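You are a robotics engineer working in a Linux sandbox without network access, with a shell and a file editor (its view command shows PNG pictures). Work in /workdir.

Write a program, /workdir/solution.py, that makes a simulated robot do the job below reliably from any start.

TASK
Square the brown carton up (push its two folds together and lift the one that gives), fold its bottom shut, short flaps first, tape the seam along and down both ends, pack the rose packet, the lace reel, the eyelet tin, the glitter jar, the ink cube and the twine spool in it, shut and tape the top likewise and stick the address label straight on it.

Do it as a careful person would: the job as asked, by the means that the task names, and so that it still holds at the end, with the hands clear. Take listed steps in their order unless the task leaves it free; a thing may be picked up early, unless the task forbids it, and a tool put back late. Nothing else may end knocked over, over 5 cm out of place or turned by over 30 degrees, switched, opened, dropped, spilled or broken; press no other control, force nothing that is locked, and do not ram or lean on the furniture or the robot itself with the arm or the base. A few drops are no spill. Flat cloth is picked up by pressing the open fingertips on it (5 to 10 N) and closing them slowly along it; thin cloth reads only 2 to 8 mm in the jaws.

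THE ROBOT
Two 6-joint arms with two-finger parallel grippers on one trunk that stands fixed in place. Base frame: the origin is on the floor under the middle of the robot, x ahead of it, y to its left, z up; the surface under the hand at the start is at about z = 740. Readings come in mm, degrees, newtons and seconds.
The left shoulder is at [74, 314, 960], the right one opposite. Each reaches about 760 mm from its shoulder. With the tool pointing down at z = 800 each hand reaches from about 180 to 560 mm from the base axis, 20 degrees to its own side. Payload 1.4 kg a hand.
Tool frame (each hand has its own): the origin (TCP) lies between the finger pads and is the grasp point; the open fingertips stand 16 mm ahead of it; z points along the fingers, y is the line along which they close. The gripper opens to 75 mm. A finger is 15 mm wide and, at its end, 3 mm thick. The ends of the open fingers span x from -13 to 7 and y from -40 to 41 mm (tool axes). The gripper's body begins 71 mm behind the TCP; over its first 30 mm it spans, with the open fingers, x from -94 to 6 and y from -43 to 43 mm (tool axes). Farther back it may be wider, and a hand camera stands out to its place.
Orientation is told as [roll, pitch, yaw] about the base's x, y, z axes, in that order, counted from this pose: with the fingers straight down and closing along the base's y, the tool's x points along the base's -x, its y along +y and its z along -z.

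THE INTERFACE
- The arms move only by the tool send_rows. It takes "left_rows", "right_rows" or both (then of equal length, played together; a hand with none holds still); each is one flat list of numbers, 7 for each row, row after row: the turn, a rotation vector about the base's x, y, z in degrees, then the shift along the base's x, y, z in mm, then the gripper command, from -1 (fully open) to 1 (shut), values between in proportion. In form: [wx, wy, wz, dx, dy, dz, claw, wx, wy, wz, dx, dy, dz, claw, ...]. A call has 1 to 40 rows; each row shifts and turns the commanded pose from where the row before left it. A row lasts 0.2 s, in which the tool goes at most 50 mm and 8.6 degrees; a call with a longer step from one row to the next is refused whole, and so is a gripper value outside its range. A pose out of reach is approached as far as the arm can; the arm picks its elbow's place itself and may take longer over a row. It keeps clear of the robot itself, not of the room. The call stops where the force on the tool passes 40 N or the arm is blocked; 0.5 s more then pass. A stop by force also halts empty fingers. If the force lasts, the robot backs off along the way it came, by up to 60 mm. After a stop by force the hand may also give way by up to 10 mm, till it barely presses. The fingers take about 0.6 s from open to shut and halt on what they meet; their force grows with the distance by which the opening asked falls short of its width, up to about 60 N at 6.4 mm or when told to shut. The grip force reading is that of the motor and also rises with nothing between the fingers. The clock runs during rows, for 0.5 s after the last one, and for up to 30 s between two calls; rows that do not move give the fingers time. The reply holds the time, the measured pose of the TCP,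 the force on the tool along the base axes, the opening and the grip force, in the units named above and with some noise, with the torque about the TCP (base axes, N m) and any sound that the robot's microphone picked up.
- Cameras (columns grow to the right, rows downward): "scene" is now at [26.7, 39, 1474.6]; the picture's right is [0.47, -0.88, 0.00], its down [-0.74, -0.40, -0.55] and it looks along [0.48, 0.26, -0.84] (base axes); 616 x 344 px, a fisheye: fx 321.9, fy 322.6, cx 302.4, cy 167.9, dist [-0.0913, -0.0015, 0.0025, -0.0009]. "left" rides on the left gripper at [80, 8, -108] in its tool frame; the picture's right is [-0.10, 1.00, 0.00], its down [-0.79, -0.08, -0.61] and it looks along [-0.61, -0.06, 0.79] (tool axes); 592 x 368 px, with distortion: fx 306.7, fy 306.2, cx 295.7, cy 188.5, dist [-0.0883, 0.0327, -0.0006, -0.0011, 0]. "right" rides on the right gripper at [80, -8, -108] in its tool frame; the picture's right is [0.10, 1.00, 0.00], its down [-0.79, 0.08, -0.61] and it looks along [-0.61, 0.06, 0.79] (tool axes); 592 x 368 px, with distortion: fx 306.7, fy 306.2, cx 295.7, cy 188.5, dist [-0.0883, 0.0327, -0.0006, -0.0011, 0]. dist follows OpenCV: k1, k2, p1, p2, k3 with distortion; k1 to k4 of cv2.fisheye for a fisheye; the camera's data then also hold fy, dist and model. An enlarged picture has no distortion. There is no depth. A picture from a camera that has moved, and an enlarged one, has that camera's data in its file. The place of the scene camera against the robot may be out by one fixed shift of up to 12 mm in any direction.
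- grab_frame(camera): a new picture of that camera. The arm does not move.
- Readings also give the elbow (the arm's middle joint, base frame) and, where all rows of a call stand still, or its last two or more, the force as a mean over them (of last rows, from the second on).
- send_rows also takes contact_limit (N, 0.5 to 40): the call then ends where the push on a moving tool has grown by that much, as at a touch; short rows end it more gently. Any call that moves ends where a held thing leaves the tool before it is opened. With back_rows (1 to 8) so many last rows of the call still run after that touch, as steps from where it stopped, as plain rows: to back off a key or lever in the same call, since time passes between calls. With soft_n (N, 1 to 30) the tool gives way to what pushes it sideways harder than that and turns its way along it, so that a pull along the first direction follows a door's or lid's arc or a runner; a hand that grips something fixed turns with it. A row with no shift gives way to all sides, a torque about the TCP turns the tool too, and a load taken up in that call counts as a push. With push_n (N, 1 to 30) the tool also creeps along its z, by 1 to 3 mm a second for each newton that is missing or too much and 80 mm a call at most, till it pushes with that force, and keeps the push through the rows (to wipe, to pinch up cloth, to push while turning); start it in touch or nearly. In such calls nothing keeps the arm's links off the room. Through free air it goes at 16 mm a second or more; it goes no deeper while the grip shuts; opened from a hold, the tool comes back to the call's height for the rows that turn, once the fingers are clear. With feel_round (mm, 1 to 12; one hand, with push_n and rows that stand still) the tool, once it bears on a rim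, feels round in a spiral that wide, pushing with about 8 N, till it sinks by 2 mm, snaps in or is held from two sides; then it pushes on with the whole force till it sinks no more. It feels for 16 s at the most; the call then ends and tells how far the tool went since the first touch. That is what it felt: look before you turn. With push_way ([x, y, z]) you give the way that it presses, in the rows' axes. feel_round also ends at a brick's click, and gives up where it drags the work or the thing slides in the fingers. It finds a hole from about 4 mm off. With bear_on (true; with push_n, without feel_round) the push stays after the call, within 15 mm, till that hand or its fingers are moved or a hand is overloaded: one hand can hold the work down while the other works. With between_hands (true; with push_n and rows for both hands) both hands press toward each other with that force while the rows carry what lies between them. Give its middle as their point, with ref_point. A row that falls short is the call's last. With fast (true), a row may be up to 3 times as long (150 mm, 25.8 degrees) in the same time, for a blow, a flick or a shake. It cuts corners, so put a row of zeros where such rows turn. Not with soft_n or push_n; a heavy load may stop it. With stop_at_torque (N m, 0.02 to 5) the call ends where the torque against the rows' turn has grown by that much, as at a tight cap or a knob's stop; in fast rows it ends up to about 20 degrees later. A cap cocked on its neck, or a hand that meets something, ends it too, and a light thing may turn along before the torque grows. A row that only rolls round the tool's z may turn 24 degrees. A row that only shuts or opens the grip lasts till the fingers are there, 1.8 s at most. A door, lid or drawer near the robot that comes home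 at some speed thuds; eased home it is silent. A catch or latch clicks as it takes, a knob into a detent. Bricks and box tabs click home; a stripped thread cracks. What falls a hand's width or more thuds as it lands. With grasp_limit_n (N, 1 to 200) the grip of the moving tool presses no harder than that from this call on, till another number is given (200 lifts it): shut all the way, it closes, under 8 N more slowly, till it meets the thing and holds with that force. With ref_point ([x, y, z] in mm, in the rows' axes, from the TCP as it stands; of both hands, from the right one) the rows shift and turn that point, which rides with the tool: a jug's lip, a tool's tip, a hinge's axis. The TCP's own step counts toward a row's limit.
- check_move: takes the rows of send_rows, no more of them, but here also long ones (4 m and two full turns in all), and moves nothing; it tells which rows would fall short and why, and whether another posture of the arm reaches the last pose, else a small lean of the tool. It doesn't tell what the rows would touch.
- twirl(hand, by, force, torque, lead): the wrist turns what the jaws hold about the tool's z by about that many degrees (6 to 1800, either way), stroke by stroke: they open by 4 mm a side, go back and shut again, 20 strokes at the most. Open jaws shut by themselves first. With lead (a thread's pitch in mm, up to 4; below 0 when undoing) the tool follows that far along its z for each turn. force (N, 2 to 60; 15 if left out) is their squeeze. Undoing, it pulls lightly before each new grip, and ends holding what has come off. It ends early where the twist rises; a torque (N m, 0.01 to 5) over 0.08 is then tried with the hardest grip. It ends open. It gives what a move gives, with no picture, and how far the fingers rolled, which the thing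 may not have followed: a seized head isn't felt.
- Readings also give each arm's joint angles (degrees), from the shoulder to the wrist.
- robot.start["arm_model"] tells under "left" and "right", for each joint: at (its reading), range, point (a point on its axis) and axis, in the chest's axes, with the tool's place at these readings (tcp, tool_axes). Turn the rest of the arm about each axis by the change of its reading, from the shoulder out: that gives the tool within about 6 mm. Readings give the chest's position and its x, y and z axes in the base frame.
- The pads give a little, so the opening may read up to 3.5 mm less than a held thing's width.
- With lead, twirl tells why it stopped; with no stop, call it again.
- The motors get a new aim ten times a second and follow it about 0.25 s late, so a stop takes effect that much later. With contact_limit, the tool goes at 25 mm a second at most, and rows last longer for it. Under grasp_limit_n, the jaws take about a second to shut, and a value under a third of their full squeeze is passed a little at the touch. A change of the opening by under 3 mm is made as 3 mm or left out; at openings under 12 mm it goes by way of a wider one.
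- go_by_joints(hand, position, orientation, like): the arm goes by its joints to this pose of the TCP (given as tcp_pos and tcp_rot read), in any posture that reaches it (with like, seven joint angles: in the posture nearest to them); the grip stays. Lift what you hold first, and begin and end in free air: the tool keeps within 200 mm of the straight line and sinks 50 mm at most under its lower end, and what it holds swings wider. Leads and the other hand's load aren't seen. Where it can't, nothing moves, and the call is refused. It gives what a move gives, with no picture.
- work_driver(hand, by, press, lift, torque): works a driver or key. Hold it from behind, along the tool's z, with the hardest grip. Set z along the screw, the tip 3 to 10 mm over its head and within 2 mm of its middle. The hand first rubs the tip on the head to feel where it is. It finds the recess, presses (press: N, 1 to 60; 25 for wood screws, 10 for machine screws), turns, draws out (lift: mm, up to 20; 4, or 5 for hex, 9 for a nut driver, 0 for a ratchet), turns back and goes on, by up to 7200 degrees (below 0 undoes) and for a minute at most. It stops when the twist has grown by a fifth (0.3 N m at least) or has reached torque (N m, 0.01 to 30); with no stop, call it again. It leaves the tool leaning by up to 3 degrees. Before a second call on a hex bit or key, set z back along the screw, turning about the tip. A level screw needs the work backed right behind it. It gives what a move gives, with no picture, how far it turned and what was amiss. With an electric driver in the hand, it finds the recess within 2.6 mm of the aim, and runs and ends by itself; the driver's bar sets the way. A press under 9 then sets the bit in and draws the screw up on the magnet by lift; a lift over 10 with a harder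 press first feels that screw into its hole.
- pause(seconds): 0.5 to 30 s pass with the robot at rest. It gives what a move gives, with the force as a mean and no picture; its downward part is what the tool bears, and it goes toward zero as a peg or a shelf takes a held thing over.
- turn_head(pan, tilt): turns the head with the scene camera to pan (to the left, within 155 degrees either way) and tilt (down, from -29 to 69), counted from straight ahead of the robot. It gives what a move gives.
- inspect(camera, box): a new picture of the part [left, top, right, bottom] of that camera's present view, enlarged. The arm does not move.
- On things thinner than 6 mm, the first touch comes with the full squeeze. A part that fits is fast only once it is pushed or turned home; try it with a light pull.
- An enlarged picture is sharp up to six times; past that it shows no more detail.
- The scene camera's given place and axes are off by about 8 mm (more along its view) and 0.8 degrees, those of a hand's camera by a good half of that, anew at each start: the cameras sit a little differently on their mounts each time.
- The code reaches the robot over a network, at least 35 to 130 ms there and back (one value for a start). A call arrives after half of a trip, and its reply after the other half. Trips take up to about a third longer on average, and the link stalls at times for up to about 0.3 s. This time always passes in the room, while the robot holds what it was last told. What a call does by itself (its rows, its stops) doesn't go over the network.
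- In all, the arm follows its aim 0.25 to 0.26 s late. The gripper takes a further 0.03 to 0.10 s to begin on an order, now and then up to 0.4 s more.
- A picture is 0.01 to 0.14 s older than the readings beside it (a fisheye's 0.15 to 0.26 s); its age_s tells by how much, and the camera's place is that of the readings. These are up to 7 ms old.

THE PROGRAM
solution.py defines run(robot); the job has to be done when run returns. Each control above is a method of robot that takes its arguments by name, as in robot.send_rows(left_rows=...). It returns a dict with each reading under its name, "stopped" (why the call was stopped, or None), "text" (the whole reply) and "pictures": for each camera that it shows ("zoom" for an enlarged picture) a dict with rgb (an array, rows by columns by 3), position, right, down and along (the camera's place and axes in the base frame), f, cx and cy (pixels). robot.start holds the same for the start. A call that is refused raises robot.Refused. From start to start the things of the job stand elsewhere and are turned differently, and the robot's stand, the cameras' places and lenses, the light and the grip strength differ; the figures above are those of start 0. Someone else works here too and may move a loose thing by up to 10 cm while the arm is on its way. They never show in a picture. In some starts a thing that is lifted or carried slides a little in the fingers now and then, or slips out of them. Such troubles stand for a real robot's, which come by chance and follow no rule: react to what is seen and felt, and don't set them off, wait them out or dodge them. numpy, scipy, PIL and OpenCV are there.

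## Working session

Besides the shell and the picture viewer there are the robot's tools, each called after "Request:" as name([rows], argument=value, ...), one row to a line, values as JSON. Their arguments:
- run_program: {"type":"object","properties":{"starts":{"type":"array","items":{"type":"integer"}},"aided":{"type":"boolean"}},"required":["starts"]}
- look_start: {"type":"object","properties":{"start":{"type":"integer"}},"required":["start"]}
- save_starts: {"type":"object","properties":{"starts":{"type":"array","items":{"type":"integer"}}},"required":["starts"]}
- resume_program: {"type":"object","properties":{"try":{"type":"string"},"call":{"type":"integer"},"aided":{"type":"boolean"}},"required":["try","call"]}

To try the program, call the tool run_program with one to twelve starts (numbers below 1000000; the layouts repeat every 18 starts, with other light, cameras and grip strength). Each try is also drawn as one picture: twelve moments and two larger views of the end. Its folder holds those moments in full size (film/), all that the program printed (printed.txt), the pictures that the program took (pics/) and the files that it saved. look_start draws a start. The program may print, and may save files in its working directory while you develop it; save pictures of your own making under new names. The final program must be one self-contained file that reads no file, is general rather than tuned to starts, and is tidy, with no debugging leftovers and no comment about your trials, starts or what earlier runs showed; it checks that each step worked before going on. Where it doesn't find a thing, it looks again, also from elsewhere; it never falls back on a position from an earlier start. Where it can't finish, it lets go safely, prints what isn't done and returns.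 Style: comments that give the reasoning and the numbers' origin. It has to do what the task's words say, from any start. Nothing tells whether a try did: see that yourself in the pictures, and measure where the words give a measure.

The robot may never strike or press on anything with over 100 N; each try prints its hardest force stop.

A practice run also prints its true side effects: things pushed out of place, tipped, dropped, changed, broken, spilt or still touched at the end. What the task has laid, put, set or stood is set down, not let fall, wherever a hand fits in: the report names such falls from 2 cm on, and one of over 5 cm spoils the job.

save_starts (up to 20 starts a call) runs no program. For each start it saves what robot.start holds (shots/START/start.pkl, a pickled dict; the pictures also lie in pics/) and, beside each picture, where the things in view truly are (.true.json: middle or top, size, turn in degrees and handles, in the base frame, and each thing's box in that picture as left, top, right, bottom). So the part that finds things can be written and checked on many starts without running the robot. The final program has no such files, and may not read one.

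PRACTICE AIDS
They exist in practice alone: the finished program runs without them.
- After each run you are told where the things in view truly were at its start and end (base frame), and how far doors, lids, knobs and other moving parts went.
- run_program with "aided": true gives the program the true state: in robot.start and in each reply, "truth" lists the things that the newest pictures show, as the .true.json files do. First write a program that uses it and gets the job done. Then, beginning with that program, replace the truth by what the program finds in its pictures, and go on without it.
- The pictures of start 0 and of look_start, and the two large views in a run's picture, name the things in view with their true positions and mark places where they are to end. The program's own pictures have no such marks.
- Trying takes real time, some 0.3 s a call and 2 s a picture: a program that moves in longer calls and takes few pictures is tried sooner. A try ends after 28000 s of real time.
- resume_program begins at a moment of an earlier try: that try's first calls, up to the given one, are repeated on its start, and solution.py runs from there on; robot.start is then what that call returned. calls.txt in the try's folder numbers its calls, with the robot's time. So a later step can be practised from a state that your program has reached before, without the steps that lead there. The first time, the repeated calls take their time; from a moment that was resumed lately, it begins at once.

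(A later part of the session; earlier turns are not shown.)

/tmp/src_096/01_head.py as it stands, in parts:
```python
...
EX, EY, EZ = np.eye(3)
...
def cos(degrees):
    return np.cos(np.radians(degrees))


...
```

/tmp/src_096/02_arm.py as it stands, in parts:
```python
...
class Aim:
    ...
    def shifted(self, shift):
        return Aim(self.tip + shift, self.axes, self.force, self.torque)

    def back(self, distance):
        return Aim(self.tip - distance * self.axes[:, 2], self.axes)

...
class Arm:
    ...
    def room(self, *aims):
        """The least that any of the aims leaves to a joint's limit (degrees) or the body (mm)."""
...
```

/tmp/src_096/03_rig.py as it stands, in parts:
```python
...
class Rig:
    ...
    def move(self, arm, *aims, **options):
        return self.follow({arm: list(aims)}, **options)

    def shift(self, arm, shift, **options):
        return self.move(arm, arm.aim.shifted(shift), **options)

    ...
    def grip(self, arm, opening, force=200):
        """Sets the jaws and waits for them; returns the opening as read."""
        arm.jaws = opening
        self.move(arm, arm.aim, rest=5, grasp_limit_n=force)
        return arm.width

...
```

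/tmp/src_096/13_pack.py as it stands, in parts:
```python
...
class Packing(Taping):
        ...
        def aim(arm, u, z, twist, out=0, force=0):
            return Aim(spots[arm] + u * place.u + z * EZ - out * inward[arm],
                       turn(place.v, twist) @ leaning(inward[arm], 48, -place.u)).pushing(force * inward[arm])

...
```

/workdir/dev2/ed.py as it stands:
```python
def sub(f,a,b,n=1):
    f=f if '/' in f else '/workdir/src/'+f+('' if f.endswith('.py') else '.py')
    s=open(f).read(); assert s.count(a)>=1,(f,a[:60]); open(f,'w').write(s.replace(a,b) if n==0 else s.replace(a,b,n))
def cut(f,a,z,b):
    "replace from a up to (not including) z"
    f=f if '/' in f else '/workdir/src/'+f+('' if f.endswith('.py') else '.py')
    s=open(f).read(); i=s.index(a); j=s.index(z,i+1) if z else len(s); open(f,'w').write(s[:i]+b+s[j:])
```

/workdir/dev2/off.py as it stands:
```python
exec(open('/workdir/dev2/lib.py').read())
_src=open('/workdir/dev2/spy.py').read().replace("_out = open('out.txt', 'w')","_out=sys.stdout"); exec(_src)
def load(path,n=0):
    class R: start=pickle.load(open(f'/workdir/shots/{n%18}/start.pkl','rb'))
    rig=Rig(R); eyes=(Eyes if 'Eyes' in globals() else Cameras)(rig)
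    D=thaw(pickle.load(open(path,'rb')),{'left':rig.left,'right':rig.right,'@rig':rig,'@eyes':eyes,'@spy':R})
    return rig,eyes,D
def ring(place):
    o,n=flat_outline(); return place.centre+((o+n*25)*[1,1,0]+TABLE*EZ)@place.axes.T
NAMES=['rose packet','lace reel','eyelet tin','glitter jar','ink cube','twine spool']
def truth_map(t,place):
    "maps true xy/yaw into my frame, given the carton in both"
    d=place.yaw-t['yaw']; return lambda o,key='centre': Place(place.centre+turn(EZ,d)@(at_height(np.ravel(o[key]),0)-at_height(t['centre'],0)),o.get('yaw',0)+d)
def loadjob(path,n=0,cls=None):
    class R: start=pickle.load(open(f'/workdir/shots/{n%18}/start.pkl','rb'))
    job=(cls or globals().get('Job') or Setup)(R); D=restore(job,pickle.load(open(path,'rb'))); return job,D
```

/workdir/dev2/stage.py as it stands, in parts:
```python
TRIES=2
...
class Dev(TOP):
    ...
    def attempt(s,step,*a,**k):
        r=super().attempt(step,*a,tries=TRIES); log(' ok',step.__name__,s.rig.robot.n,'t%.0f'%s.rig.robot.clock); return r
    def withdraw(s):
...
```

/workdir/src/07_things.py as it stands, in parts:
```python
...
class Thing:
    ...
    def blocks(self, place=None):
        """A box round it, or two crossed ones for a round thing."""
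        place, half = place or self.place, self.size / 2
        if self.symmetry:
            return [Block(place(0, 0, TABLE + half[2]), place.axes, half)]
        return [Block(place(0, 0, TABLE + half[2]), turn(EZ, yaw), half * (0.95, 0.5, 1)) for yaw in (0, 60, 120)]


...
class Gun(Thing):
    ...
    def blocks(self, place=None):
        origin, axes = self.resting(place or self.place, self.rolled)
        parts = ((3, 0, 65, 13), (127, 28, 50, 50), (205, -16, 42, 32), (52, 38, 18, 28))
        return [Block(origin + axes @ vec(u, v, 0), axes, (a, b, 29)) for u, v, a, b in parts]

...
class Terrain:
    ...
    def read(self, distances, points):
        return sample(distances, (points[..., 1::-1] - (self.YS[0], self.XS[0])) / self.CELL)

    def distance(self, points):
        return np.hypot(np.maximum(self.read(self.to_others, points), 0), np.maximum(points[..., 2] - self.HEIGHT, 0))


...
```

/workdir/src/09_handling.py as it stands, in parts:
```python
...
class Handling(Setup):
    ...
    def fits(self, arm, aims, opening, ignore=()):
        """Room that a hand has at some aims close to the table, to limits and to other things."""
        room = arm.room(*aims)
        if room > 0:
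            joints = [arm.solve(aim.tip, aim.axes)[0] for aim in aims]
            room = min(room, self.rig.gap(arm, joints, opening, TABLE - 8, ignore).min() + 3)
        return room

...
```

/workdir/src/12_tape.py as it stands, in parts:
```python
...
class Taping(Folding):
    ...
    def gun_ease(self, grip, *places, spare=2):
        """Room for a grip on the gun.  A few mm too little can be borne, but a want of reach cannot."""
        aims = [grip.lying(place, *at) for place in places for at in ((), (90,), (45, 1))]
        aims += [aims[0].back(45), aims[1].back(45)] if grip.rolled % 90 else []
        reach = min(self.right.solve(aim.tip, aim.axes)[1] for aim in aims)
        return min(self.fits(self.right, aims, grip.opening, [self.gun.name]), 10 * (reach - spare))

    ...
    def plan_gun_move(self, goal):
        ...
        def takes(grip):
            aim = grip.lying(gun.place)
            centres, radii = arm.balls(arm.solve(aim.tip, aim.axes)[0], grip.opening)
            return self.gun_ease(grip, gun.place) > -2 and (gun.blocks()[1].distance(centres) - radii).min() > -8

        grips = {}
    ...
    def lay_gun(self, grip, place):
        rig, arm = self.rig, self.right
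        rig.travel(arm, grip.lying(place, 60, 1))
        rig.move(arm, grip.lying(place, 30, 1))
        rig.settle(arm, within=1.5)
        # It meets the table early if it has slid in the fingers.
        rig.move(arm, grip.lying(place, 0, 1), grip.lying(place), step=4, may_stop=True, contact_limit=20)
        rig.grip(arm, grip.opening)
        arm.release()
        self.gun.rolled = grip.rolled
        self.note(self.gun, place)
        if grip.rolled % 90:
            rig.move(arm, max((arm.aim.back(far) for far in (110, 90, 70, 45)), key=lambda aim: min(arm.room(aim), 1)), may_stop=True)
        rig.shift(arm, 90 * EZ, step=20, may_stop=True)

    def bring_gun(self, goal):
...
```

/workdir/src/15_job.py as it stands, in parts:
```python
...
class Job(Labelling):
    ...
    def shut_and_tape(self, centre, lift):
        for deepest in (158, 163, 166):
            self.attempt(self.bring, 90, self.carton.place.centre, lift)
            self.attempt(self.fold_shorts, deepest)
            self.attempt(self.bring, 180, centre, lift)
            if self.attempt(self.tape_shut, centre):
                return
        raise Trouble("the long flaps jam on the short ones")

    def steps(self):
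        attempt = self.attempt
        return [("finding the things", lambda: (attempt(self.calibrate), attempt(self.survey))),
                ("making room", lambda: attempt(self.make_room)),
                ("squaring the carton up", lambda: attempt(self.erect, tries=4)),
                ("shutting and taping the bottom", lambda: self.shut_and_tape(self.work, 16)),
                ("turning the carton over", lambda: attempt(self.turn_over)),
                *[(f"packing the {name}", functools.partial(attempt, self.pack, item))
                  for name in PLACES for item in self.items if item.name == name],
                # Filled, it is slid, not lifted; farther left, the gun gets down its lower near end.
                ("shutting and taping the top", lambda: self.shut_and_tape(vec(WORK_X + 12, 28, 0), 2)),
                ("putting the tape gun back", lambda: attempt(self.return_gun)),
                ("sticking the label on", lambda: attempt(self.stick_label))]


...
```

```bash
cd /workdir; cat src/01_head.py src/02_arm.py src/03_rig.py
```

```text
"""Erects a flat carton, tapes its bottom, packs six things, tapes its top and labels it.

Units are mm, degrees and newtons, in the robot's base frame.  The program has four layers:
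the arms (kinematics and an error model), the rig (moves, with collision checks), the eyes
(models fitted to pictures, which also calibrate arms and cameras) and the job's steps.
"""
import contextlib
import copy
import functools
import itertools

import cv2
import numpy as np
from scipy.ndimage import gaussian_filter1d
from scipy.spatial.transform import Rotation

EX, EY, EZ = np.eye(3)
ZERO = np.zeros(3)
TABLE = 740.0


class Trouble(Exception):
    """A step did not work out; the message says what was seen or felt."""


# ------------------------------------------------------------------------------- geometry

def vec(*values):
    return np.array(values, float)


def norm(v):
    return np.linalg.norm(v, axis=-1)


def unit(v):
    return v / norm(v)[..., None]


def spin(turn_vector):
    """Rotation matrix (or matrices) for a rotation vector in degrees."""
    return Rotation.from_rotvec(np.radians(turn_vector)).as_matrix()


def turn(axis, degrees):
    return spin(np.multiply.outer(degrees, axis))


def turn_between(start, end):
    """Rotation vector, in degrees, that takes one set of axes to another."""
    return np.degrees(Rotation.from_matrix(end @ start.T).as_rotvec())


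def sin(degrees):
    return np.sin(np.radians(degrees))


def cos(degrees):
    return np.cos(np.radians(degrees))


def heading(yaw):
    return vec(cos(yaw), sin(yaw), 0)


def yaw_of(v):
    return float(np.degrees(np.arctan2(v[1], v[0])))


def wrap(degrees, period=360):
    return (degrees + period / 2) % period - period / 2


def at_height(point, z):
    return vec(point[0], point[1], z)


def grid(*ticks):
    return np.stack(np.meshgrid(*ticks, indexing="ij"), -1).astype(float)


def tool_axes(along, camera_side):
    """Tool axes with the fingers along one direction and the camera toward another."""
    z = unit(along)
    x = unit(camera_side - (camera_side @ z) * z)
    return np.c_[x, np.cross(z, x), z]


def leaning(toward, lean, camera_side=None):
    """Fingers that point down and, by `lean`, toward a level direction; camera underneath."""
    along = toward * sin(lean) - EZ * cos(lean)
    return tool_axes(along, -toward if camera_side is None else camera_side)


class Place:
    """A frame on the table: u along a thing, v to the left of that, z the height as it is."""

    def __init__(self, centre, yaw):
        self.centre, self.yaw = at_height(centre, 0), float(yaw)
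        self.u, self.v = heading(yaw), heading(yaw + 90)
        self.axes = np.c_[self.u, self.v, EZ]

    def __call__(self, u, v, z):
        return self.centre + self.axes @ vec(u, v, z)

    def moved(self, values):
        """Shifted by x and y, and turned."""
        return Place(self.centre + at_height(values, 0), self.yaw + values[2])

    def off(self, other):
        """Distance and turn to another place."""
        return norm(other.centre - self.centre), abs(wrap(other.yaw - self.yaw))


class Block:
    """A box in space: something to keep clear of, or a plate of the carton."""

    def __init__(self, centre, axes, half):
        self.centre, self.axes, self.half = centre, axes, np.asarray(half, float)

    def distance(self, points):
        beyond = np.abs((points - self.centre) @ self.axes) - self.half
        return norm(np.maximum(beyond, 0)) + np.minimum(beyond.max(-1), 0)

    def entry(self, origin, rays):
        """How far along each ray from `origin` the box begins; infinite for a miss."""
        start = (origin - self.centre) @ self.axes
        slope = 1 / (rays @ self.axes + 1e-12)
        a, b = (-self.half - start) * slope, (self.half - start) * slope
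        near, far = np.minimum(a, b).max(-1), np.maximum(a, b).min(-1)
        return np.where((near <= far) & (near > 0), near, np.inf)


# ----------------------------------------------------------------------------------- arms

# The left arm as robot.start["arm_model"] gives it, at the joint angles REFERENCE: a point
# on each joint's axis, then the middle between the fingertips.  The right arm mirrors it.
REFERENCE = vec(0, 0, 90, 0, 90, 0)
JOINT_POINTS = vec((60, 300, 919), (80, 300, 960), (80, 300, 1224), (325, 300, 1284),
                   (399, 300, 1284), (434, 300, 1284), (581.3, 300, 1240))
TOOL_AT_REFERENCE = vec((0, 0, 1), (0, 1, 0), (-1, 0, 0))
LOWEST, HIGHEST = vec(-148, -88, 2, -88, 2, -118), vec(173, 118, 175, 88, 178, 118)
TIP_AHEAD = 16.0                      # of the TCP; all aims here are for the fingertips
FULL_OPEN = 75.0
PARKED = vec(-65, 0, 85, 80, 90, 0)   # swung outward, off the scene camera's view of the work

# Degrees per N m.  GIVE is how far a joint's reading yields to a load (measured by pressing
# on the table); SAG is the bending beyond the reading, a first guess for the calibration.
GIVE = vec(0.1, 0.1, 0.15, 2.6, 3.8, 5.0)
SAG = vec(0.04, 0.04, 0.05, 0.3, 0.5, 0.4)
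PLAY = vec(0, 0, 0, 0.17, 0.17, 0)    # degrees that the wrist's gears shift when a load turns over
LINK_MASSES = (1.47, 0.98, 0.47, 0.4, 0.8)     # kg, upper arm to gripper


class Aim:
    """Where a hand is to rest, and the force and torque that it exerts there."""

    def __init__(self, tip, axes, force=ZERO, torque=ZERO):
        self.tip, self.axes, self.force, self.torque = tip, axes, force, torque

    def pushing(self, force, point=None):
        """The same aim with one more force, exerted at `point` or else at the tips."""
        lever = ZERO if point is None else (point - self.tip) / 1000
        return Aim(self.tip, self.axes, self.force + force, self.torque + np.cross(lever, force))

    def shifted(self, shift):
        return Aim(self.tip + shift, self.axes, self.force, self.torque)

    def back(self, distance):
        return Aim(self.tip - distance * self.axes[:, 2], self.axes)

    def slack(self):
        return Aim(self.tip, self.axes)

    def toward(self, other, share):
        def mix(a, b):
            return a + share * (b - a)
        axes = spin(share * turn_between(self.axes, other.axes)) @ self.axes
        return Aim(mix(self.tip, other.tip), axes, mix(self.force, other.force),
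                   mix(self.torque, other.torque))


def finger_offset(axes, which):
    """From the middle between the open fingertips to the tip on the tool's +y or -y side."""
    return axes @ vec(-3, 39 * which, 0)


def finger_aim(point, axes, which):
    return Aim(point - finger_offset(axes, which), axes)


class Arm:
    """One arm.  True joint angles are the readings plus offsets plus bending under load."""

    def __init__(self, name, side):
        self.name, self.side = name, side
        self.points = JOINT_POINTS * vec(1, side, 1)
        self.pivots = vec((0, 0, -side), EY, EY, EY, (0, 0, side), (-side, 0, 0))
        self.offsets, self.sag = np.zeros(6), SAG.copy()
        self.trunk = np.eye(3), ZERO  # turn and shift from the robot's own frame to the true one
        self.reading = None           # joint angles as last read
        self.told = None              # TCP and axes as last commanded
        self.in_step = True           # with the robot, which a stop leaves with a command of its own
        self.aim = None
        self.trim = np.zeros(6)       # added to commands against joint friction
        self.jaws = FULL_OPEN         # opening asked for
        self.width = FULL_OPEN        # opening as read
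        self.release()

    def take(self, thing, balls, put_back=None):
        """Notes what the hand carries, its bulk as balls (tool x, y, z and radius), and how to be rid of it."""
        self.held, self.cargo, self.put_back = thing, balls, put_back

    def release(self):
        self.take(None, np.zeros((0, 4)))

    def chain(self, joints, as_read=False):
        """Fingertip, tool axes, joint points and joint axes, for one posture or many."""
        joints = np.asarray(joints) - REFERENCE
        turned, shift = (np.eye(3), ZERO) if as_read else self.trunk
        axes = np.broadcast_to(turned, joints.shape[:-1] + (3, 3))
        point = np.broadcast_to(turned @ self.points[0] + shift, joints.shape[:-1] + (3,))
        points, pivots = [], []
        for i in range(6):
            points.append(point)
            pivots.append(axes @ self.pivots[i])
            axes = axes @ turn(self.pivots[i], joints[..., i])
            point = point + axes @ (self.points[i + 1] - self.points[i])
        return point, axes @ TOOL_AT_REFERENCE, np.stack(points, -2), np.stack(pivots, -2)

    def solve(self, tip, axes, as_read=False):
        """Joint angles for a pose, and the degrees left to the nearest limit of reach."""
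        if not as_read:
            tip, axes = (tip - self.trunk[1]) @ self.trunk[0], self.trunk[0].T @ axes
        wrist = tip - axes @ vec(44, 0, 182.3) - at_height(self.points[0], 960)
        swing = yaw_of(wrist)
        along = turn(EZ, -swing) @ axes[:, 2]
        sideways = np.degrees(np.arcsin(np.clip(along[1], -1, 1)))
        dip = (np.degrees(np.arctan2(-along[2], along[0])) + 90) % 360 - 90
        out, up = np.hypot(*wrist[:2]) - 20 - 74 * cos(dip), wrist[2] + 74 * sin(dip)
        upper, fore = 264.0, np.hypot(245, 60)
        bend = np.arccos(np.clip((out**2 + up**2 - upper**2 - fore**2) / (2 * upper * fore), -1, 1))
        shoulder = np.degrees(np.arctan2(out, up)
                              - np.arctan2(fore * np.sin(bend), upper + fore * np.cos(bend)))
        elbow = np.degrees(bend + np.arctan2(60, 245))
        rest = (turn(EZ, swing) @ turn(EY, dip) @ turn(EZ, sideways)).T @ axes @ TOOL_AT_REFERENCE.T
        roll = np.degrees(np.arctan2(rest[2, 1], rest[1, 1]))
        joints = vec(-self.side * swing, shoulder, elbow, dip - shoulder - elbow + 90,
                     90 + self.side * sideways, -self.side * roll)
        stretch_left = (upper + fore - np.hypot(out, up)) / 2
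        return joints, min((joints - LOWEST).min(), (HIGHEST - joints).min(), stretch_left)

    def torques(self, joints, aim=None):
        """Joint torques (N m) from the arm's own weight, and from what the hand exerts."""
        tip, axes, points, pivots = self.chain(joints)
        middles = [(points[i] + points[i + 1]) / 2 for i in (1, 2, 3)]
        middles += [0.3 * points[4] + 0.7 * points[5], tip - axes @ vec(35, 0, 116)]
        weight = np.zeros((6, 3))
        for i, (mass, middle) in enumerate(zip(LINK_MASSES, middles)):
            weight[:i + 2] += np.cross(middle - points[:i + 2], -9.81 * mass * EZ) / 1000
        exerted = ZERO if aim is None else np.cross(tip - points, aim.force) / 1000 + aim.torque
        return (pivots * weight).sum(1), (pivots * exerted).sum(1)

    def error(self, load):
        """True joint angles less their readings, under these torques."""
        return self.offsets + self.sag * load + PLAY * np.tanh(load / 0.1)

    def command(self, joints, aim):
        """What to ask of the soft joints so that they truly rest at `joints` under a load."""
        weight, exerted = self.torques(joints, aim)
        return joints - self.error(weight - exerted) + GIVE * exerted + self.trim

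    @property
    def load(self):
        return np.subtract(*self.torques(self.reading, self.aim))

    @property
    def joints(self):
        return self.reading + self.error(self.load)

    @property
    def pose(self):
        return Aim(*self.chain(self.joints)[:2])

    @property
    def lag(self):
        """How far the fingertips stand from their aim."""
        return self.pose.tip - self.aim.tip

    def compliance(self):
        """Millimetres that the fingertips yield to a newton, as a matrix."""
        tip, _, points, pivots = self.chain(self.joints)
        levers = np.cross(pivots, tip - points)
        return levers.T @ (levers * np.radians(GIVE)[:, None]) / 1000

    def balls(self, joints, width=None):
        """Centres and radii of balls that cover the arm from the elbow on, with its cargo."""
        tip, axes, points, pivots = self.chain(joints)
        half = (self.width if width is None else width) / 2
        hand = [(80, 8 * self.side, -124, 22), (35, 0, -124, 16), (-44, 0, -122, 38)]
        for s in (-1, 1):
            hand += [(-5, s * (half + 2), -8, 10), (-14, s * (half + 7), -35, 20),
                     (-18, s * (half + 8), -65, 23), (-62, s * (half + 8), -68, 23),
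                     (-18, s * 22, -88, 25), (-70, s * 22, -88, 25)]
        hand = np.r_[vec(*hand), self.cargo]
        elbow, wrist = points[..., 2:3, :], points[..., 3:4, :]
        forearm = elbow + vec(0, 0.35, 0.7)[:, None] * (wrist - elbow)
        motor = points[..., 4:5, :] + 72 * self.side * pivots[..., 4:5, :]     # the fifth joint's juts out
        in_hand = tip[..., None, :] + hand[:, :3] @ np.swapaxes(axes, -1, -2)
        return (np.concatenate([forearm, points[..., 3:, :], motor, in_hand], -2),
                np.r_[52, 48, 46, 42, 32, 38, 38, hand[:, 3]])

    def body_gap(self, joints):
        """Room to the robot's own base plate, mast and shoulders, as check_move reckons it."""
        tip, axes, points, _ = self.chain(joints, as_read=True)
        hand = vec((-44, 0, -126), (80, 8 * self.side, -124), (-90, 0, -76), (0, 0, 0),
                   (-44, 43, -86), (-44, -43, -86))
        centres = np.concatenate([points[..., 2:4, :].mean(-2, keepdims=True), points[..., 3:, :],
                                  tip[..., None, :] + hand @ np.swapaxes(axes, -1, -2)], -2)
        x, y, z = np.moveaxis(centres, -1, 0)
        plate = (np.hypot(np.maximum(x - 174, 0), np.maximum(z - 853, 0))
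                 + np.minimum(np.maximum(x - 174, z - 853), 0))
        mast = np.hypot(x + 35, y) - 32
        shoulder = np.hypot(np.hypot(x - 60, np.abs(y) - 300), np.maximum(z - 980, 0)) - np.where(y * self.side > 0, 66, 110)
        radii = vec(49, 33, 19, 37, 35, 16, 13, 18, 28, 28)
        return (np.minimum(np.minimum(plate, mast), shoulder) - radii).min(-1)

    def room(self, *aims):
        """The least that any of the aims leaves to a joint's limit (degrees) or the body (mm)."""
        least = np.inf
        for aim in aims:
            joints, margin = self.solve(aim.tip, aim.axes)
            if margin > 0:
                asked = self.command(joints, aim) - self.trim
                margin = min(margin, (asked - LOWEST).min(), (HIGHEST - asked).min(),
                             self.body_gap(asked) - 5)
            least = min(least, margin)
        return least


# ---------------------------------------------------------------------------------- moves

ROW_SHIFT, ROW_TURN = 45.0, 8.0       # just inside what one row of send_rows may do
CLUTTER = TABLE + 80                  # nothing that lies on the table is taller than this


def read_pose(reply, arm):
    turned = Rotation.from_euler("xyz", reply[arm.name + "_tcp_rot"], degrees=True)
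    return vec(*reply[arm.name + "_tcp_pos"]), turned.as_matrix() * vec(-1, 1, -1)


class Rig:
    """Moves the two arms to aims in the true frame, and keeps track of what they were told."""

    def __init__(self, robot):
        self.robot = robot
        self.left, self.right = self.arms = Arm("left", 1), Arm("right", -1)
        self.obstacles = {}           # name: list of Blocks that travel keeps clear of
        self.terrain = None
        self.sounds = []
        self.read(robot.start)
        for arm in self.arms:
            self.forget_aim(arm)

    def read(self, reply):
        """Takes in a reply.  Joint angles come from the TCP's pose, which is read more finely."""
        for arm in self.arms:
            point, axes = read_pose(reply, arm)
            arm.reading = arm.solve(point + TIP_AHEAD * axes[:, 2], axes, as_read=True)[0]
            arm.width = reply[arm.name + "_gripper_width"]
        self.sounds += [line for line in reply.get("text", "").splitlines() if "heard" in line]
        self.reply = reply
        return reply

    def forget_aim(self, arm, told=None):
        """After a stop the robot goes on from where the hand is, and so must we."""
        arm.told = told or read_pose(self.reply, arm)
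        arm.aim, arm.trim = None, np.zeros(6)
        arm.aim = arm.pose

    def heard(self, word):
        return sum(line.count(word) for line in self.sounds)

    def send(self, commands, **options):
        """Plays joint commands, one a row, for one arm or both; False if the robot stopped."""
        poses = {}
        for arm, joints in commands.items():
            tips, axes = arm.chain(np.array(joints), as_read=True)[:2]
            poses[arm] = [arm.told] + list(zip(tips - TIP_AHEAD * axes[..., 2], axes))
        rows = {arm: [] for arm in commands}
        for i in range(len(joints)):
            steps = {arm: np.r_[turn_between(p[i][1], p[i + 1][1]), p[i + 1][0] - p[i][0]]
                     for arm, p in poses.items()}
            parts = 1 + int(max(max(norm(s[:3]) / ROW_TURN, norm(s[3:]) / ROW_SHIFT)
                                for s in steps.values()))
            for arm, step in steps.items():
                rows[arm] += [np.r_[step / parts, 1 - 2 * arm.jaws / FULL_OPEN]] * parts
        for first in range(0, len(rows[arm]), 40):
            lists = {arm.name + "_rows": np.round(r[first:first + 40], 4).ravel().tolist()
                     for arm, r in rows.items()}
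            reply = self.read(self.robot.send_rows(**lists, **options))
            if reply["stopped"] or "out of reach" in reply["text"]:
                for arm in self.arms:                           # a stop resets the idle arm's command too
                    arm.in_step = False
                    if reply["stopped"] or arm in commands:
                        self.forget_aim(arm)
                return False
        for arm in commands:
            arm.told = poses[arm][-1]
        return True

    def restate(self, arm, joints):
        """Rows are relative; this tells the robot outright where a hand in free air is to be."""
        tip, axes = arm.chain(joints, as_read=True)[:2]
        point, turned = tip - TIP_AHEAD * axes[:, 2], Rotation.from_matrix(axes * vec(-1, 1, -1))
        with contextlib.suppress(self.robot.Refused):
            self.read(self.robot.go_by_joints(hand=arm.name, position=point.tolist(), like=np.insert(joints, 2, 0).tolist(),
                                              orientation=turned.as_euler("xyz", degrees=True).tolist()))
            arm.told, arm.in_step = (point, axes), True

    def follow(self, paths, step=10, rest=0, may_stop=False, **options):
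        """Takes hands in straight lines through lists of aims, in time with each other."""
        commands = {arm: [] for arm in paths}
        for i in range(max(map(len, paths.values()))):
            legs = {arm: (([arm.aim] + path)[min(i, len(path))], path[min(i, len(path) - 1)])
                    for arm, path in paths.items()}
            count = 1 + int(max(max(norm(b.tip - a.tip), 3 * norm(turn_between(a.axes, b.axes)),
                                    2 * norm(b.force - a.force)) for a, b in legs.values()) / step)
            for arm, (start, end) in legs.items():
                for k in range(1, count + 1):
                    aim = start.toward(end, k / count)
                    joints, margin = arm.solve(aim.tip, aim.axes)
                    if margin < -1:
                        raise Trouble(f"the {arm.name} hand cannot reach {aim.tip.round()}")
                    commands[arm].append(np.clip(arm.command(joints, aim), LOWEST + 0.5, HIGHEST - 0.5))
        for arm, path in paths.items():
            arm.aim = path[-1]
            commands[arm] += commands[arm][-1:] * rest
        arrived = self.send(commands, **options)
        if not arrived and not may_stop:
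            raise Trouble(f"a move was cut short ({self.reply['stopped'] or 'out of reach'})")
        return arrived

    def move(self, arm, *aims, **options):
        return self.follow({arm: list(aims)}, **options)

    def shift(self, arm, shift, **options):
        return self.move(arm, arm.aim.shifted(shift), **options)

    def settle(self, *arms, within=0.7):
        """Joint friction leaves a free hand a few mm off its aim: nudge the joints until not."""
        for _ in range(4):
            off = [arm for arm in arms if norm(arm.lag) > within]
            if not off:
                return
            for arm in off:
                missing = arm.solve(arm.aim.tip, arm.aim.axes)[0] - arm.joints
                arm.trim = np.clip(arm.trim + 0.8 * missing, -3, 3)
            self.follow({arm: [arm.aim] for arm in off})

    def bear(self, arm, aim, force):
        """Presses on a surface that should lie at an aim; tells how far off it was met.

        The wrist is soft in one way only, so a hand that is told to go into a surface presses
        far harder than meant.  Hence it touches lightly first and takes that place for its aim.
        """
        self.move(arm, aim.shifted(2 * unit(force)).pushing(3 * unit(force)), step=3, rest=1)
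        self.move(arm, Aim(arm.pose.tip, aim.axes).pushing(force), step=6, rest=1)
        return arm.aim.tip - aim.tip

    def lift_off(self, arm, shift):
        """Takes the force off a hand where it stands, so that it drags nothing along, and leaves."""
        here = Aim(arm.pose.tip, arm.aim.axes)
        self.move(arm, here, here.shifted(6 * unit(shift)), step=4)
        self.move(arm, here.shifted(shift), step=25)

    def back_off(self, arm):
        """Leaves whatever a hand is touching: back along its fingers and up, as far as it reaches."""
        if min((arm.reading - LOWEST).min(), (HIGHEST - arm.reading).min()) < 1:      # no row leads off a joint's stop
            self.restate(arm, np.clip(arm.reading, LOWEST + 4, HIGHEST - 4))
            self.forget_aim(arm, arm.told)
        here = arm.pose
        if np.abs(arm.joints - PARKED).max() > 5:
            way = [here.back(back).shifted(up * EZ) for back, up in ((0, 0), (25, 5), (50, 15), (75, 40), (75, 80))]
            way = list(itertools.takewhile(lambda aim: arm.room(aim) > 0, way))
            if way:
                self.move(arm, *way, may_stop=True)

    def push_home(self, arm, most, within=2):
        """A hand that slides a load stays behind its aim: adds level force, up to `most`, till it is there."""
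        for _ in range(5):
            if norm(arm.lag[:2]) < within or norm(arm.aim.force[:2]) > most:
                return
            missing = at_height(np.linalg.solve(arm.compliance()[:2, :2], -arm.lag[:2]), 0)
            self.move(arm, arm.aim.pushing(missing * min(1, 3 / norm(missing))), rest=1)

    def grip(self, arm, opening, force=200):
        """Sets the jaws and waits for them; returns the opening as read."""
        arm.jaws = opening
        self.move(arm, arm.aim, rest=5, grasp_limit_n=force)
        return arm.width

    def wait(self, seconds):
        self.read(self.robot.pause(seconds=seconds))

    def gaps(self, arm, joints, width=None, floor=CLUTTER, ignore=()):
        """Room between an arm, in one posture or many, and each thing that it must not touch."""
        centres, radii = arm.balls(joints, width)
        other = self.right if arm is self.left else self.left
        others, other_radii = other.balls(other.joints)
        rooms = [(norm(centres[..., None, :] - others) - other_radii).min(-1), centres[..., 2] - floor]
        if self.terrain:
            rooms.append(self.terrain.distance(centres))
        rooms += [np.min([block.distance(centres) for block in blocks], 0)
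                  for name, blocks in self.obstacles.items() if blocks and name not in ignore]
        return np.stack([(room - radii).min(-1) for room in rooms] + [arm.body_gap(joints)], -1)

    def gap(self, *args, **options):
        return self.gaps(*args, **options).min(-1)

    def route(self, arm, start, end, width):
        """A free path in joint space: trees grow from both ends till they meet, then corners are cut."""
        def apart(a, b):
            return norm((a - b) * (1, 1, 1, 0.5, 0.5, 0.3))

        def passable(a, b):
            # An end of the path may lie close to the work; the margin grows away from it.
            postures = np.linspace(a, b, 3 + int(apart(a, b) / 2.5))
            allowed = [rooms + apart(postures, e)[:, None] / 3 - 1 for e, rooms in ends]
            return (self.gaps(arm, postures, width) > np.minimum(np.minimum(*allowed), 12)).all()

        def nearest(paths, posture):
            return paths[np.argmin(apart(np.array([path[-1] for path in paths]), posture))]

        ends = [(e, self.gaps(arm, e, width)) for e in (start, end)]
        if passable(start, end):
            return [start, end]
        random, trees = np.random.default_rng(0), ([[start]], [[end]])
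        for i in range(3000):
            own, other = trees[i % 2], trees[1 - i % 2]
            target = start + random.random() * (end - start) + random.normal(size=6) * random.uniform(3, 45)
            target = np.clip(target, LOWEST + 6, HIGHEST - 6)
            path = nearest(own, target)
            way = path[-1] + (target - path[-1]) * min(1, random.uniform(5, 30) / apart(target, path[-1]))
            if passable(path[-1], way):
                own.append(path + [way])
                if passable(way, nearest(other, way)[-1]):
                    corners = (own[-1] + nearest(other, way)[::-1])[::-1 if i % 2 else 1]
                    break
        else:
            raise Trouble(f"the {arm.name} arm finds no free way")
        for _ in range(40):
            i = random.integers(1, max(len(corners) - 1, 2))
            if len(corners) > 2 and passable(corners[i - 1], corners[i + 1]):
                del corners[i]
            elif len(corners) > 2:
                way = corners[i] + random.uniform(0.1, 0.5) * (corners[i + random.choice((-1, 1))] - corners[i])
                if passable(corners[i - 1], way) and passable(way, corners[i + 1]):
                    corners[i] = way
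        return corners

    def travel(self, arm, aim, opening=None):
        """Swings an arm through free air to an aim, setting the jaws on the way."""
        end, margin = arm.solve(aim.tip, aim.axes)
        if margin < 0:
            raise Trouble(f"the {arm.name} hand cannot reach {aim.tip.round()}")
        start, before = arm.joints, arm.aim
        corners = self.route(arm, start, end, max(arm.width, opening or 0))
        postures = []
        for a, b in zip(corners, corners[1:]):
            tips, axes = arm.chain(np.linspace(a, b, 9))[:2]
            swing = max(norm(turn_between(axes[i], axes[i + 1])) for i in range(8))
            count = 1 + int(8 * max(norm(np.diff(tips, axis=0)).max() / 38, swing / 7))
            postures += list(np.linspace(a, b, count + 1)[1:])
        arm.jaws = arm.jaws if opening is None else opening
        arm.aim, arm.trim = aim, np.zeros(6)
        commands = [np.clip(arm.command(joints, before.toward(aim, (i + 1) / len(postures))),
                            LOWEST + 0.5, HIGHEST - 0.5) for i, joints in enumerate(postures)]
        if not self.send({arm: commands + commands[-1:] * 2}):
            raise Trouble(f"the {arm.name} arm was stopped on its way")
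        if not arm.in_step:
            self.restate(arm, commands[-1])

    def park(self, *arms):
        for arm in arms or self.arms:
            if norm(arm.aim.force) > 2 and not arm.held:            # it is pressing on something
                self.back_off(arm)
            if np.abs(arm.joints - PARKED).max() > 5:
                self.travel(arm, Aim(*arm.chain(PARKED)[:2]))
```

```bash
cd /workdir/dev2; cat > /tmp/e.py <<'E'
exec(open('/workdir/dev2/ed.py').read())
sub('09_handling','''        if room > 0:
            joints = [arm.solve''','''        if room > -6:                                           # less than that is never used
            joints = [arm.solve''')
sub('12_tape','''            return self.gun_ease(grip, gun.place) > -2 and (gun.blocks()[1].distance(centres) - radii).min() > -8
''','''            return (-aim.axes[2, 2] > cos(52) and self.gun_ease(grip, gun.place) > -2          # flatter, the hand meets the table
                    and (gun.blocks()[1].distance(centres) - radii).min() > -8)
''')
sub('12_tape','''        if grip.rolled % 90:
            rig.move(arm, max((arm.aim.back(far) for far in (110, 90, 70, 45)), key=lambda aim: min(arm.room(aim), 1)), may_stop=True)
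        rig.shift(arm, 90 * EZ, step=20, may_stop=True)
''','''        if grip.rolled % 90:
            rig.leave(arm, -arm.aim.axes[:, 2], 110)
        rig.leave(arm, EZ, 90)
''')
sub('03_rig','''    def push_home(''','''    def leave(self, arm, way, distance):
        """Draws a free hand away in a straight line, by a distance or as far as it reaches."""
        aims = [arm.aim.shifted(far * way) for far in np.linspace(distance, 0, 7)]
        self.move(arm, max(aims, key=lambda aim: min(arm.room(aim), 0)), step=20, may_stop=True)

    def push_home(''')
sub('15_job','if self.attempt(self.tape_shut, centre):','if self.attempt(self.tape_shut, centre, tries=5):')
sub('15_job','attempt(self.return_gun))','attempt(self.return_gun, tries=5))')
sub('/workdir/dev2/stage.py',"r=super().attempt(step,*a,tries=TRIES)","r=super().attempt(step,*a,**k)")
E
python3 /tmp/e.py; cat /tmp/g6.py | head -40; cat ../src/10_flat.py
```

```text
exec(open('/workdir/dev2/off.py').read())
from multiprocessing import Pool
j,D=loadjob('/workdir/runs/096_start28/k_fail.pkl',28); g=j.gun
for a in j.rig.arms: a.reading=PARKED.copy(); a.aim=None; a.aim=a.pose
r=np.random.default_rng(0); cases=[]
for ro in (90,180,270,-90):
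    while sum(c[0]==ro for c in cases)<60:
        yaw=r.uniform(60,200); m=vec(r.normal(460,60),r.normal(-270,70),0); p=Place(m-125*heading(yaw),yaw); g.rolled=ro
        pts=np.array([b.centre for b in g.blocks(p)]+[p(-60,0,760)])
        if j.rig.obstacles['feeder'][0].distance(pts).min()>20 and min(b.distance(pts).min() for b in j.carton.plates())>40: cases.append((ro,*p.centre[:2],yaw))
def one(c):
    ro,x,y,yaw=c; g.rolled=ro; j.note(g,Place(vec(x,y,0),yaw))
    try: grip,p=j.plan_gun_move(j.gun_rest); return 1
    except Trouble as e: return 0
with Pool(4) as P: R=P.map(one,cases)
for ro in (90,180,270,-90): print(ro,np.mean([k for k,c in zip(R,cases) if c[0]==ro]),[tuple(int(v) for v in c[1:]) for k,c in zip(R,cases) if c[0]==ro and not k][:10])


# ---------------------------------------------------------------- making room, squaring up

WORK_X = 395.0                        # nearer, the base plate is in the tape gun's way


class Squaring(Handling):
    """Brings the flat carton to where both hands work well, and squares it up there."""

    def choose_places(self):
        """As near and as far right as may be, for the things to be packed lie on the left."""
        for y in range(-30, 101, 10):
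            # The left hand needs 25 mm of table in front of the carton, and room from the base
            # plate; the balls that stand for the hand reach some 20 mm too far that way.
            for x in np.arange(max(390, self.rig.terrain.near_edge + 162), 480, 3):
                place = Place(vec(x, y, 0), -90)
                if self.left.room(self.pin(place, -14, TABLE).pushing(-5 * EZ)) > -12:
                    break
            fold = np.array([self.fold(place, angle) + v * place.v for angle in (0, 15, 30) for v in range(-140, 141, 20)])
            aims = [self.under_fold(place, 0, -25, 36), self.under_fold(place, 16, 20, 52)]
            if (min(block.distance(fold).min() for block in self.gun.blocks() + self.label.blocks()) > 15
                    and self.rig.terrain.distance(fold).min() > 5
                    and self.fits(self.right, aims, FULL_OPEN, ["carton"] + [item.name for item in self.items]) > 4):
                break
        self.flat_place = place
        self.work = vec(WORK_X, np.clip(y - 40, -45, 20), 0)

    def flat_footprint(self, place):
        return Block(place(WIDTH / 2, 0, TABLE), place.axes, ((LENGTH + WIDTH) / 2 + 12, FLAP + 62, 50))

    def keep_out(self):
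        """Where the flat carton will slide, the left hand will stop it, and the carton will stand."""
        start, end = self.carton.place, self.flat_place
        way = [Place(start.centre + share * (end.centre - start.centre), start.yaw + share * (end.yaw - start.yaw))
               for share in np.linspace(0, 1, 5)]
        return [*map(self.flat_footprint, way), Block(end(-150, 30, TABLE), end.axes, (65, 65, 50)),
                Block(at_height(self.work, TABLE) - 400 * EY, np.eye(3), (400, 565, 50))]

    def in_the_way(self, blocks):
        return sorted((item for item in self.items
                       if min(block.distance(item.outline(item.place)).min() for block in blocks) < -4),
                      key=lambda item: item.place.centre[1])

    def make_room(self):
        """Moves the things that are in the way; the far ones may have to wait for the carton's move."""
        self.find_fallen()
        self.choose_places()
        for _ in range(2):
            for item in self.in_the_way(self.keep_out()):
                self.move_aside(item, self.keep_out())
        left_over = self.in_the_way(self.keep_out()[1:5])
        if left_over:
            raise Trouble(f"the {left_over[0].name} cannot be got out of the carton's way")
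        self.slide_flat_carton()
        for item in self.in_the_way(self.keep_out()):
            if not self.move_aside(item, self.keep_out()):
                raise Trouble(f"the {item.name} cannot be got out of the way")

    def see_flat_carton(self):
        """Locates the flat carton with the scene camera."""
        eyes = self.eyes
        self.rig.park()
        place = eyes.find_flat_carton()
        view = eyes.take(around=[place(u, v, TABLE) for u in (-150, 320) for v in (-165, 165)])
        values = np.zeros(3)
        for reach in (25, 10, 4):
            edges = eyes.flat_edges(view, place.moved(values), reach)
            if len(edges[0]) < 40:
                raise Trouble("the flat carton's edges do not show")
            values = fit(lambda v: outline_misses(view, place.moved(v), edges), values, vec(30, 30, 6), reach / 3)
        self.note_carton(self.carton.but(place=place.moved(values)))
        return self.carton.place

    def slide_flat_carton(self):
        arm, goal = self.right, self.flat_place
        spots = [(WIDTH / 2 + 25, v, TABLE + 13) for v in (-70, 0)]
        for _ in range(6):
            place = self.see_flat_carton()
            beyond, aside, _ = place.centre - goal.centre
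            if -5 < beyond < 14 and abs(aside) < 10 and place.off(goal)[1] < 4:
                return
            hold = self.plan_drag(arm, place, goal, spots)
            if hold is None:
                break
            self.rig.travel(arm, self.pressing(place, *hold).back(70), FULL_OPEN)
            self.drag(arm, place, goal, hold, 8)
        raise Trouble("the flat carton could not be slid into place")

    def fold(self, place, angle):
        """The middle of the right fold, with the tube opened by an angle."""
        return place(LENGTH / 2 + (WIDTH + 2) * cos(angle), 0, TABLE + BOARD + WIDTH * sin(angle))

    def at_other_fold(self, aim, place, angle, force):
        """An aim that pushes the right fold at the left one; any higher would only tip the tube."""
        fold = self.fold(place, angle)
        return aim.pushing(force * unit(place(-LENGTH / 2, 0, TABLE) - fold), fold - 15 * place.v)

    def under_fold(self, place, angle, depth, lean, force=0):
        """The right hand's lower finger, reaching `depth` past the right fold as that rises by `angle`."""
        axes = leaning(-place.u, lean, -place.v)
        point = self.fold(place, angle) - 15 * place.v + axes @ vec(0, -3, depth)
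        point[2] = max(point[2], TABLE + 3)
        return self.at_other_fold(finger_aim(point, axes, -1), place, angle, force)

    def back_lean(self, angle):
        """The fold sticks to a finger's back as long as that faces the left fold to within 15 degrees."""
        return np.interp(angle, (8, 22, 48, 76, 101, 135), (24, 18, 9, 0, -9, -22))

    def behind_fold(self, place, angle, force=0, depth=19):
        """The shut right hand with the right fold on a finger's back, `depth` from the tip.

        The back slopes by 20 degrees, up to a ledge 77 mm from the tip.
        """
        stretch = norm((self.flat_place.centre - self.right.points[0])[:2])        # far off, the wrist needs a slant
        axes = turn(place.u, np.interp(stretch, (490, 540), (0, 6))) @ leaning(-place.u, self.back_lean(angle), -place.v)
        tip = self.fold(place, angle) - 25 * place.v + axes @ vec(0, -min(2 + 0.37 * depth, 25), depth)
        return self.at_other_fold(Aim(tip, axes), place, angle, force)

    def at_left_fold(self, place, u, lean, z=TABLE + 6):
        return Aim(place(u, -10, z), leaning(place.u, lean, -place.v))

    def pin(self, place, depth, z):
        """The left hand's lower finger, `depth` in from the near edge of the left short flap."""
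        return finger_aim(place(35, depth - SHORT_WALL / 2 - FLAP, z + 1), leaning(place.v, 36, -place.u), -1)

    def pin_lower_layer(self):
        """Sets a left fingertip on the lower long flap, which sticks out 3.5 mm from the short one above."""
        rig, arm, place = self.rig, self.left, self.carton.place
        rig.travel(arm, self.pin(place, -14, TABLE + 75), FULL_OPEN)
        rig.move(arm, self.pin(place, -14, TABLE + 5), step=15)
        table = TABLE + rig.bear(arm, self.pin(place, -14, TABLE), -5 * EZ)[2]
        for further in (0, 4, 8):
            # The tip goes into the gap between the layers, till it nudges the carton, and then down.
            rig.move(arm, arm.aim.slack(), self.pin(place, further - 9, table + 5.5), step=3)
            rig.settle(arm)
            rig.move(arm, self.pin(place, further + 5, table + 5.5), self.pin(place, further + 7, table + BOARD), step=2)
            if rig.bear(arm, arm.aim.shifted(1.5 * place.v), -14 * EZ)[2] > -1.7:
                return
        rig.lift_off(arm, 70 * EZ)
        raise Trouble("the finger does not get on the carton's lower layer")

    def prime(self):
        """Pushing the folds together only jams a tube that lies dead flat, so the right fold is
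        first lifted a little while the lower layer is pinned.  The creases keep a third of that."""
        rig, left, right = self.rig, self.left, self.right
        place = self.carton.place
        beside = self.under_fold(place, 0, 0, 36).shifted(10 * place.u)
        rig.travel(right, beside.shifted(70 * EZ), FULL_OPEN)
        rig.move(right, beside.shifted(3 * EZ), step=15)
        beside = beside.shifted(rig.bear(right, beside.shifted(-2 * EZ), -4 * EZ)[2] * EZ)
        rig.move(right, beside.shifted(2 * EZ), step=3)
        self.pin_lower_layer()
        self.mark("pinned")
        for further in (0, 9, 5):                               # a tip that butts the fold shoves the carton along
            place, beside = Place(place(-further, 0, 0), place.yaw), beside.shifted(-further * place.u)
            lifting = [self.under_fold(place, *at).pushing(2 * (EZ - place.u)) for at in ((6, 14, 36), (14, 20, 40), (16, 22, 52))]
            rig.move(right, beside.shifted(-EZ - 6 * place.u))
            rig.settle(right)
            rig.move(right, beside.shifted(-EZ - 21 * place.u), *lifting, step=4)
            rig.wait(3)
            self.mark("lifted")
            if norm(right.lag[1:]) < 7:                         # about 4 under the fold, 12 butting against it
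                break
            rig.move(right, *lifting[1::-1], beside.shifted(-12 * place.u), beside.shifted(2 * EZ), step=4)
        else:
            raise Trouble("the finger does not get under the carton's fold")
        rig.follow({left: [left.aim.slack().shifted(shift) for shift in (4 * EZ, 14 * EZ - 10 * place.v)],
                    right: [right.aim.slack()]}, step=3)
        rig.shift(left, 70 * EZ - 6 * place.v, step=25)
        self.note_carton(self.carton.but(place=place, corner=15))

    def stop_left_fold(self):
        """The left hand's shut fingers stand on the table against the left fold."""
        rig, arm, place = self.rig, self.left, self.carton.place
        rig.travel(arm, self.at_left_fold(place, -138, 25, TABLE + 100), 0)
        rig.move(arm, self.at_left_fold(place, -138, 25, TABLE + 5), step=12)
        rig.settle(arm)
        astray = place.centre[1] - self.flat_place.centre[1]
        if astray > 12:                                         # a tube that sprang back is pushed home
            place = Place(place(astray, 0, 0), place.yaw)
            self.note_carton(self.carton.but(place=place))
        rig.move(arm, self.at_left_fold(place, -124, 25, TABLE + 5).pushing(place.u), step=4)
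        rig.bear(arm, self.at_left_fold(place, -124, 25, TABLE + 1), -10 * EZ)
        self.mark("stop")

    def squeeze(self, aim):
        """Takes the right hand to an aim while the left one braces; tells how far short it stays."""
        stop, u = self.left.aim, self.carton.place.u
        braced = stop.slack().pushing(0.7 * norm(aim.force) * u - 10 * EZ)
        self.rig.follow({self.right: [aim], self.left: [braced]}, step=5, rest=1)
        self.mark("push")
        return self.right.lag @ u

    def push_ajar(self):
        """The first push is the hardest, and the fold would slide up a bare finger.  So it is taken
        into the corner between finger and palm.  Still flat, the tube stops the hand 15 mm short."""
        rig, place = self.rig, self.carton.place
        scoop = [self.under_fold(place, *at) for at in ((4, 8, 36), (12, 20, 42), (22, 45, 55), (32, 60, 54))]
        rig.move(self.right, *scoop[2:], step=6)
        if all(self.squeeze(self.under_fold(place, 37, 84, 51, force)) > 3 for force in (5, 10, 16, 24)):
            raise Trouble("the carton does not open")
        # The jaws take no wider angle.  Held there for a while, the tube comes to rest at 8 degrees.
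        rig.wait(8)
        self.squeeze(scoop[3])
        rig.move(self.right, *scoop[2::-1], scoop[0].shifted(25 * place.u + 5 * EZ), step=5)
        self.right.jaws = 0
        rig.move(self.right, self.behind_fold(place, 8).shifted(25 * place.u + 20 * EZ), step=6)
        self.note_carton(self.carton.but(corner=8))

    def push_square(self):
        """The shut right hand carries the right fold up its arc.  Returns the place as that hand felt it."""
        felt, corner = self.carton.place, self.carton.corner
        self.rig.move(self.right, self.behind_fold(felt, corner).shifted(12 * felt.u), step=6)
        for _ in range(2):
            felt = Place(felt(self.squeeze(self.behind_fold(felt, corner, 5)), 0, 0), felt.yaw)
        for angle in (14, 22, 34, 48, 62, 76):
            # The hand keeps within 10 mm of its aim; one that meets nothing swings 20 mm past it.
            short = self.squeeze(self.behind_fold(felt, angle, 7)) if angle > corner else 0
            if short > 17 or (short < -15 and corner < 15):
                raise Trouble("the carton's fold does not follow the finger")
        return felt

    def over_bend(self, felt):
        """Let go at 90 degrees, the tube falls back to 30.  Bent to its limit of 135, it keeps 90."""
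        rig, left, right, start = self.rig, self.left, self.right, self.carton.place
        slide = max(start.centre[1] - min(self.flat_place.centre[1] - 83, -35), 0)

        def slid(place, angle):
            return Place(place(slide * max(cos(angle) / cos(119), 0), 0, 0), place.yaw)

        def pressing(angle, force):
            place = slid(felt, 119)
            aim = self.behind_fold(place, angle, force / 5, depth=74 + 18 * sin(self.back_lean(angle)))
            return aim.pushing(-force * EZ, self.fold(place, angle))

        # The left hand slides the lower wall along, while the right one holds the upper wall back.
        for angle, lean in ((84, 30), (92, 37), (101, 45), (110, 52), (119, 58)):
            sliding = self.at_left_fold(slid(start, angle), -124 + 12 * cos(angle), lean, TABLE + 12)
            rig.follow({right: [self.behind_fold(slid(felt, angle), angle, 5, depth=(angle - 40) / 2)],
                        left: [sliding.pushing(4 * start.u)]}, step=6)
        self.mark("bent")
        # The ledge comes down on the upper wall; from then on the table's grip holds the lower one.
        rig.move(right, self.behind_fold(slid(felt, 119), 119, 5, depth=62), pressing(123, 8), step=5)
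        place = slid(start, 119)
        rig.move(left, left.aim.slack().shifted(-30 * place.u + 4 * EZ), step=6)
        rig.move(left, self.at_left_fold(place, -236, 58, TABLE + 70), self.at_left_fold(place, -336, 30, TABLE + 180), step=25)
        self.mark("alone")
        rig.move(right, pressing(129, 9), pressing(135, 10), step=5)
        rig.wait(12)
        self.mark("held")
        rig.move(right, *[pressing(angle, 0) for angle in (130, 118, 106)], pressing(100, 0).shifted(12 * EZ), step=6)
        rig.shift(right, 35 * EZ + 25 * place.u, step=6)
        self.mark("freed")
        rig.move(right, Aim(right.aim.tip + 90 * EZ + 40 * place.u, leaning(place.v, 20)), step=25)
        self.note_carton(self.carton.but(place=place, corner=93))

    def square_up(self):
        """Opens the lying tube to a right angle, from flat or from wherever a failed go has left it."""
        if self.carton.corner < 7:
            self.slide_flat_carton()
            self.prime()
            self.stop_left_fold()
            self.push_ajar()
        else:
            self.stop_left_fold()
            place = self.carton.place
            self.rig.travel(self.right, self.behind_fold(place, self.carton.corner).shifted(25 * place.u + 40 * EZ), 0)
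        self.over_bend(self.push_square())
        corner = self.see_carton(["corner"]).corner
        if not 82 < corner < 102:
            raise Trouble(f"the carton's corner rests at {corner:.0f} degrees")

    def see_carton(self, loose=(), guesses=None, park=True):
        """Locates the carton with the scene camera, near its last place and then farther off.

        `loose` names the angles that are in doubt; after a mishap it may look like any of `guesses`.
        """
        guesses = guesses or [self.carton]
        if park:
            self.rig.park()
        corners = np.array([plate.centre + plate.axes @ (plate.half * (a, b, 0)) for guess in guesses
                            for plate in guess.plates() for a in (-1, 1) for b in (-1, 1)])
        for reach, twist in ((25, 10), (115, 30), (170, 90)):
            margin = (reach + 15 + twist / 2) * (EX + EY)
            view = self.eyes.take(around=np.r_[corners + margin, corners - margin])
            share, carton = max((self.eyes.fit_carton(view, guess, loose, reach, twist) for guess in guesses),
                                key=lambda pair: pair[0])
            if share > (0.6 if reach > 25 else 0.75):           # of its outline that shows where it should
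                self.note_carton(carton)
                moved = min(guess.place.off(carton.place)[0] for guess in guesses)
                return self.see_carton(loose, park=False) if reach > 25 and moved > 10 else carton
        raise Trouble("the carton does not look as it should")

    def mark(self, word):
        pass
```

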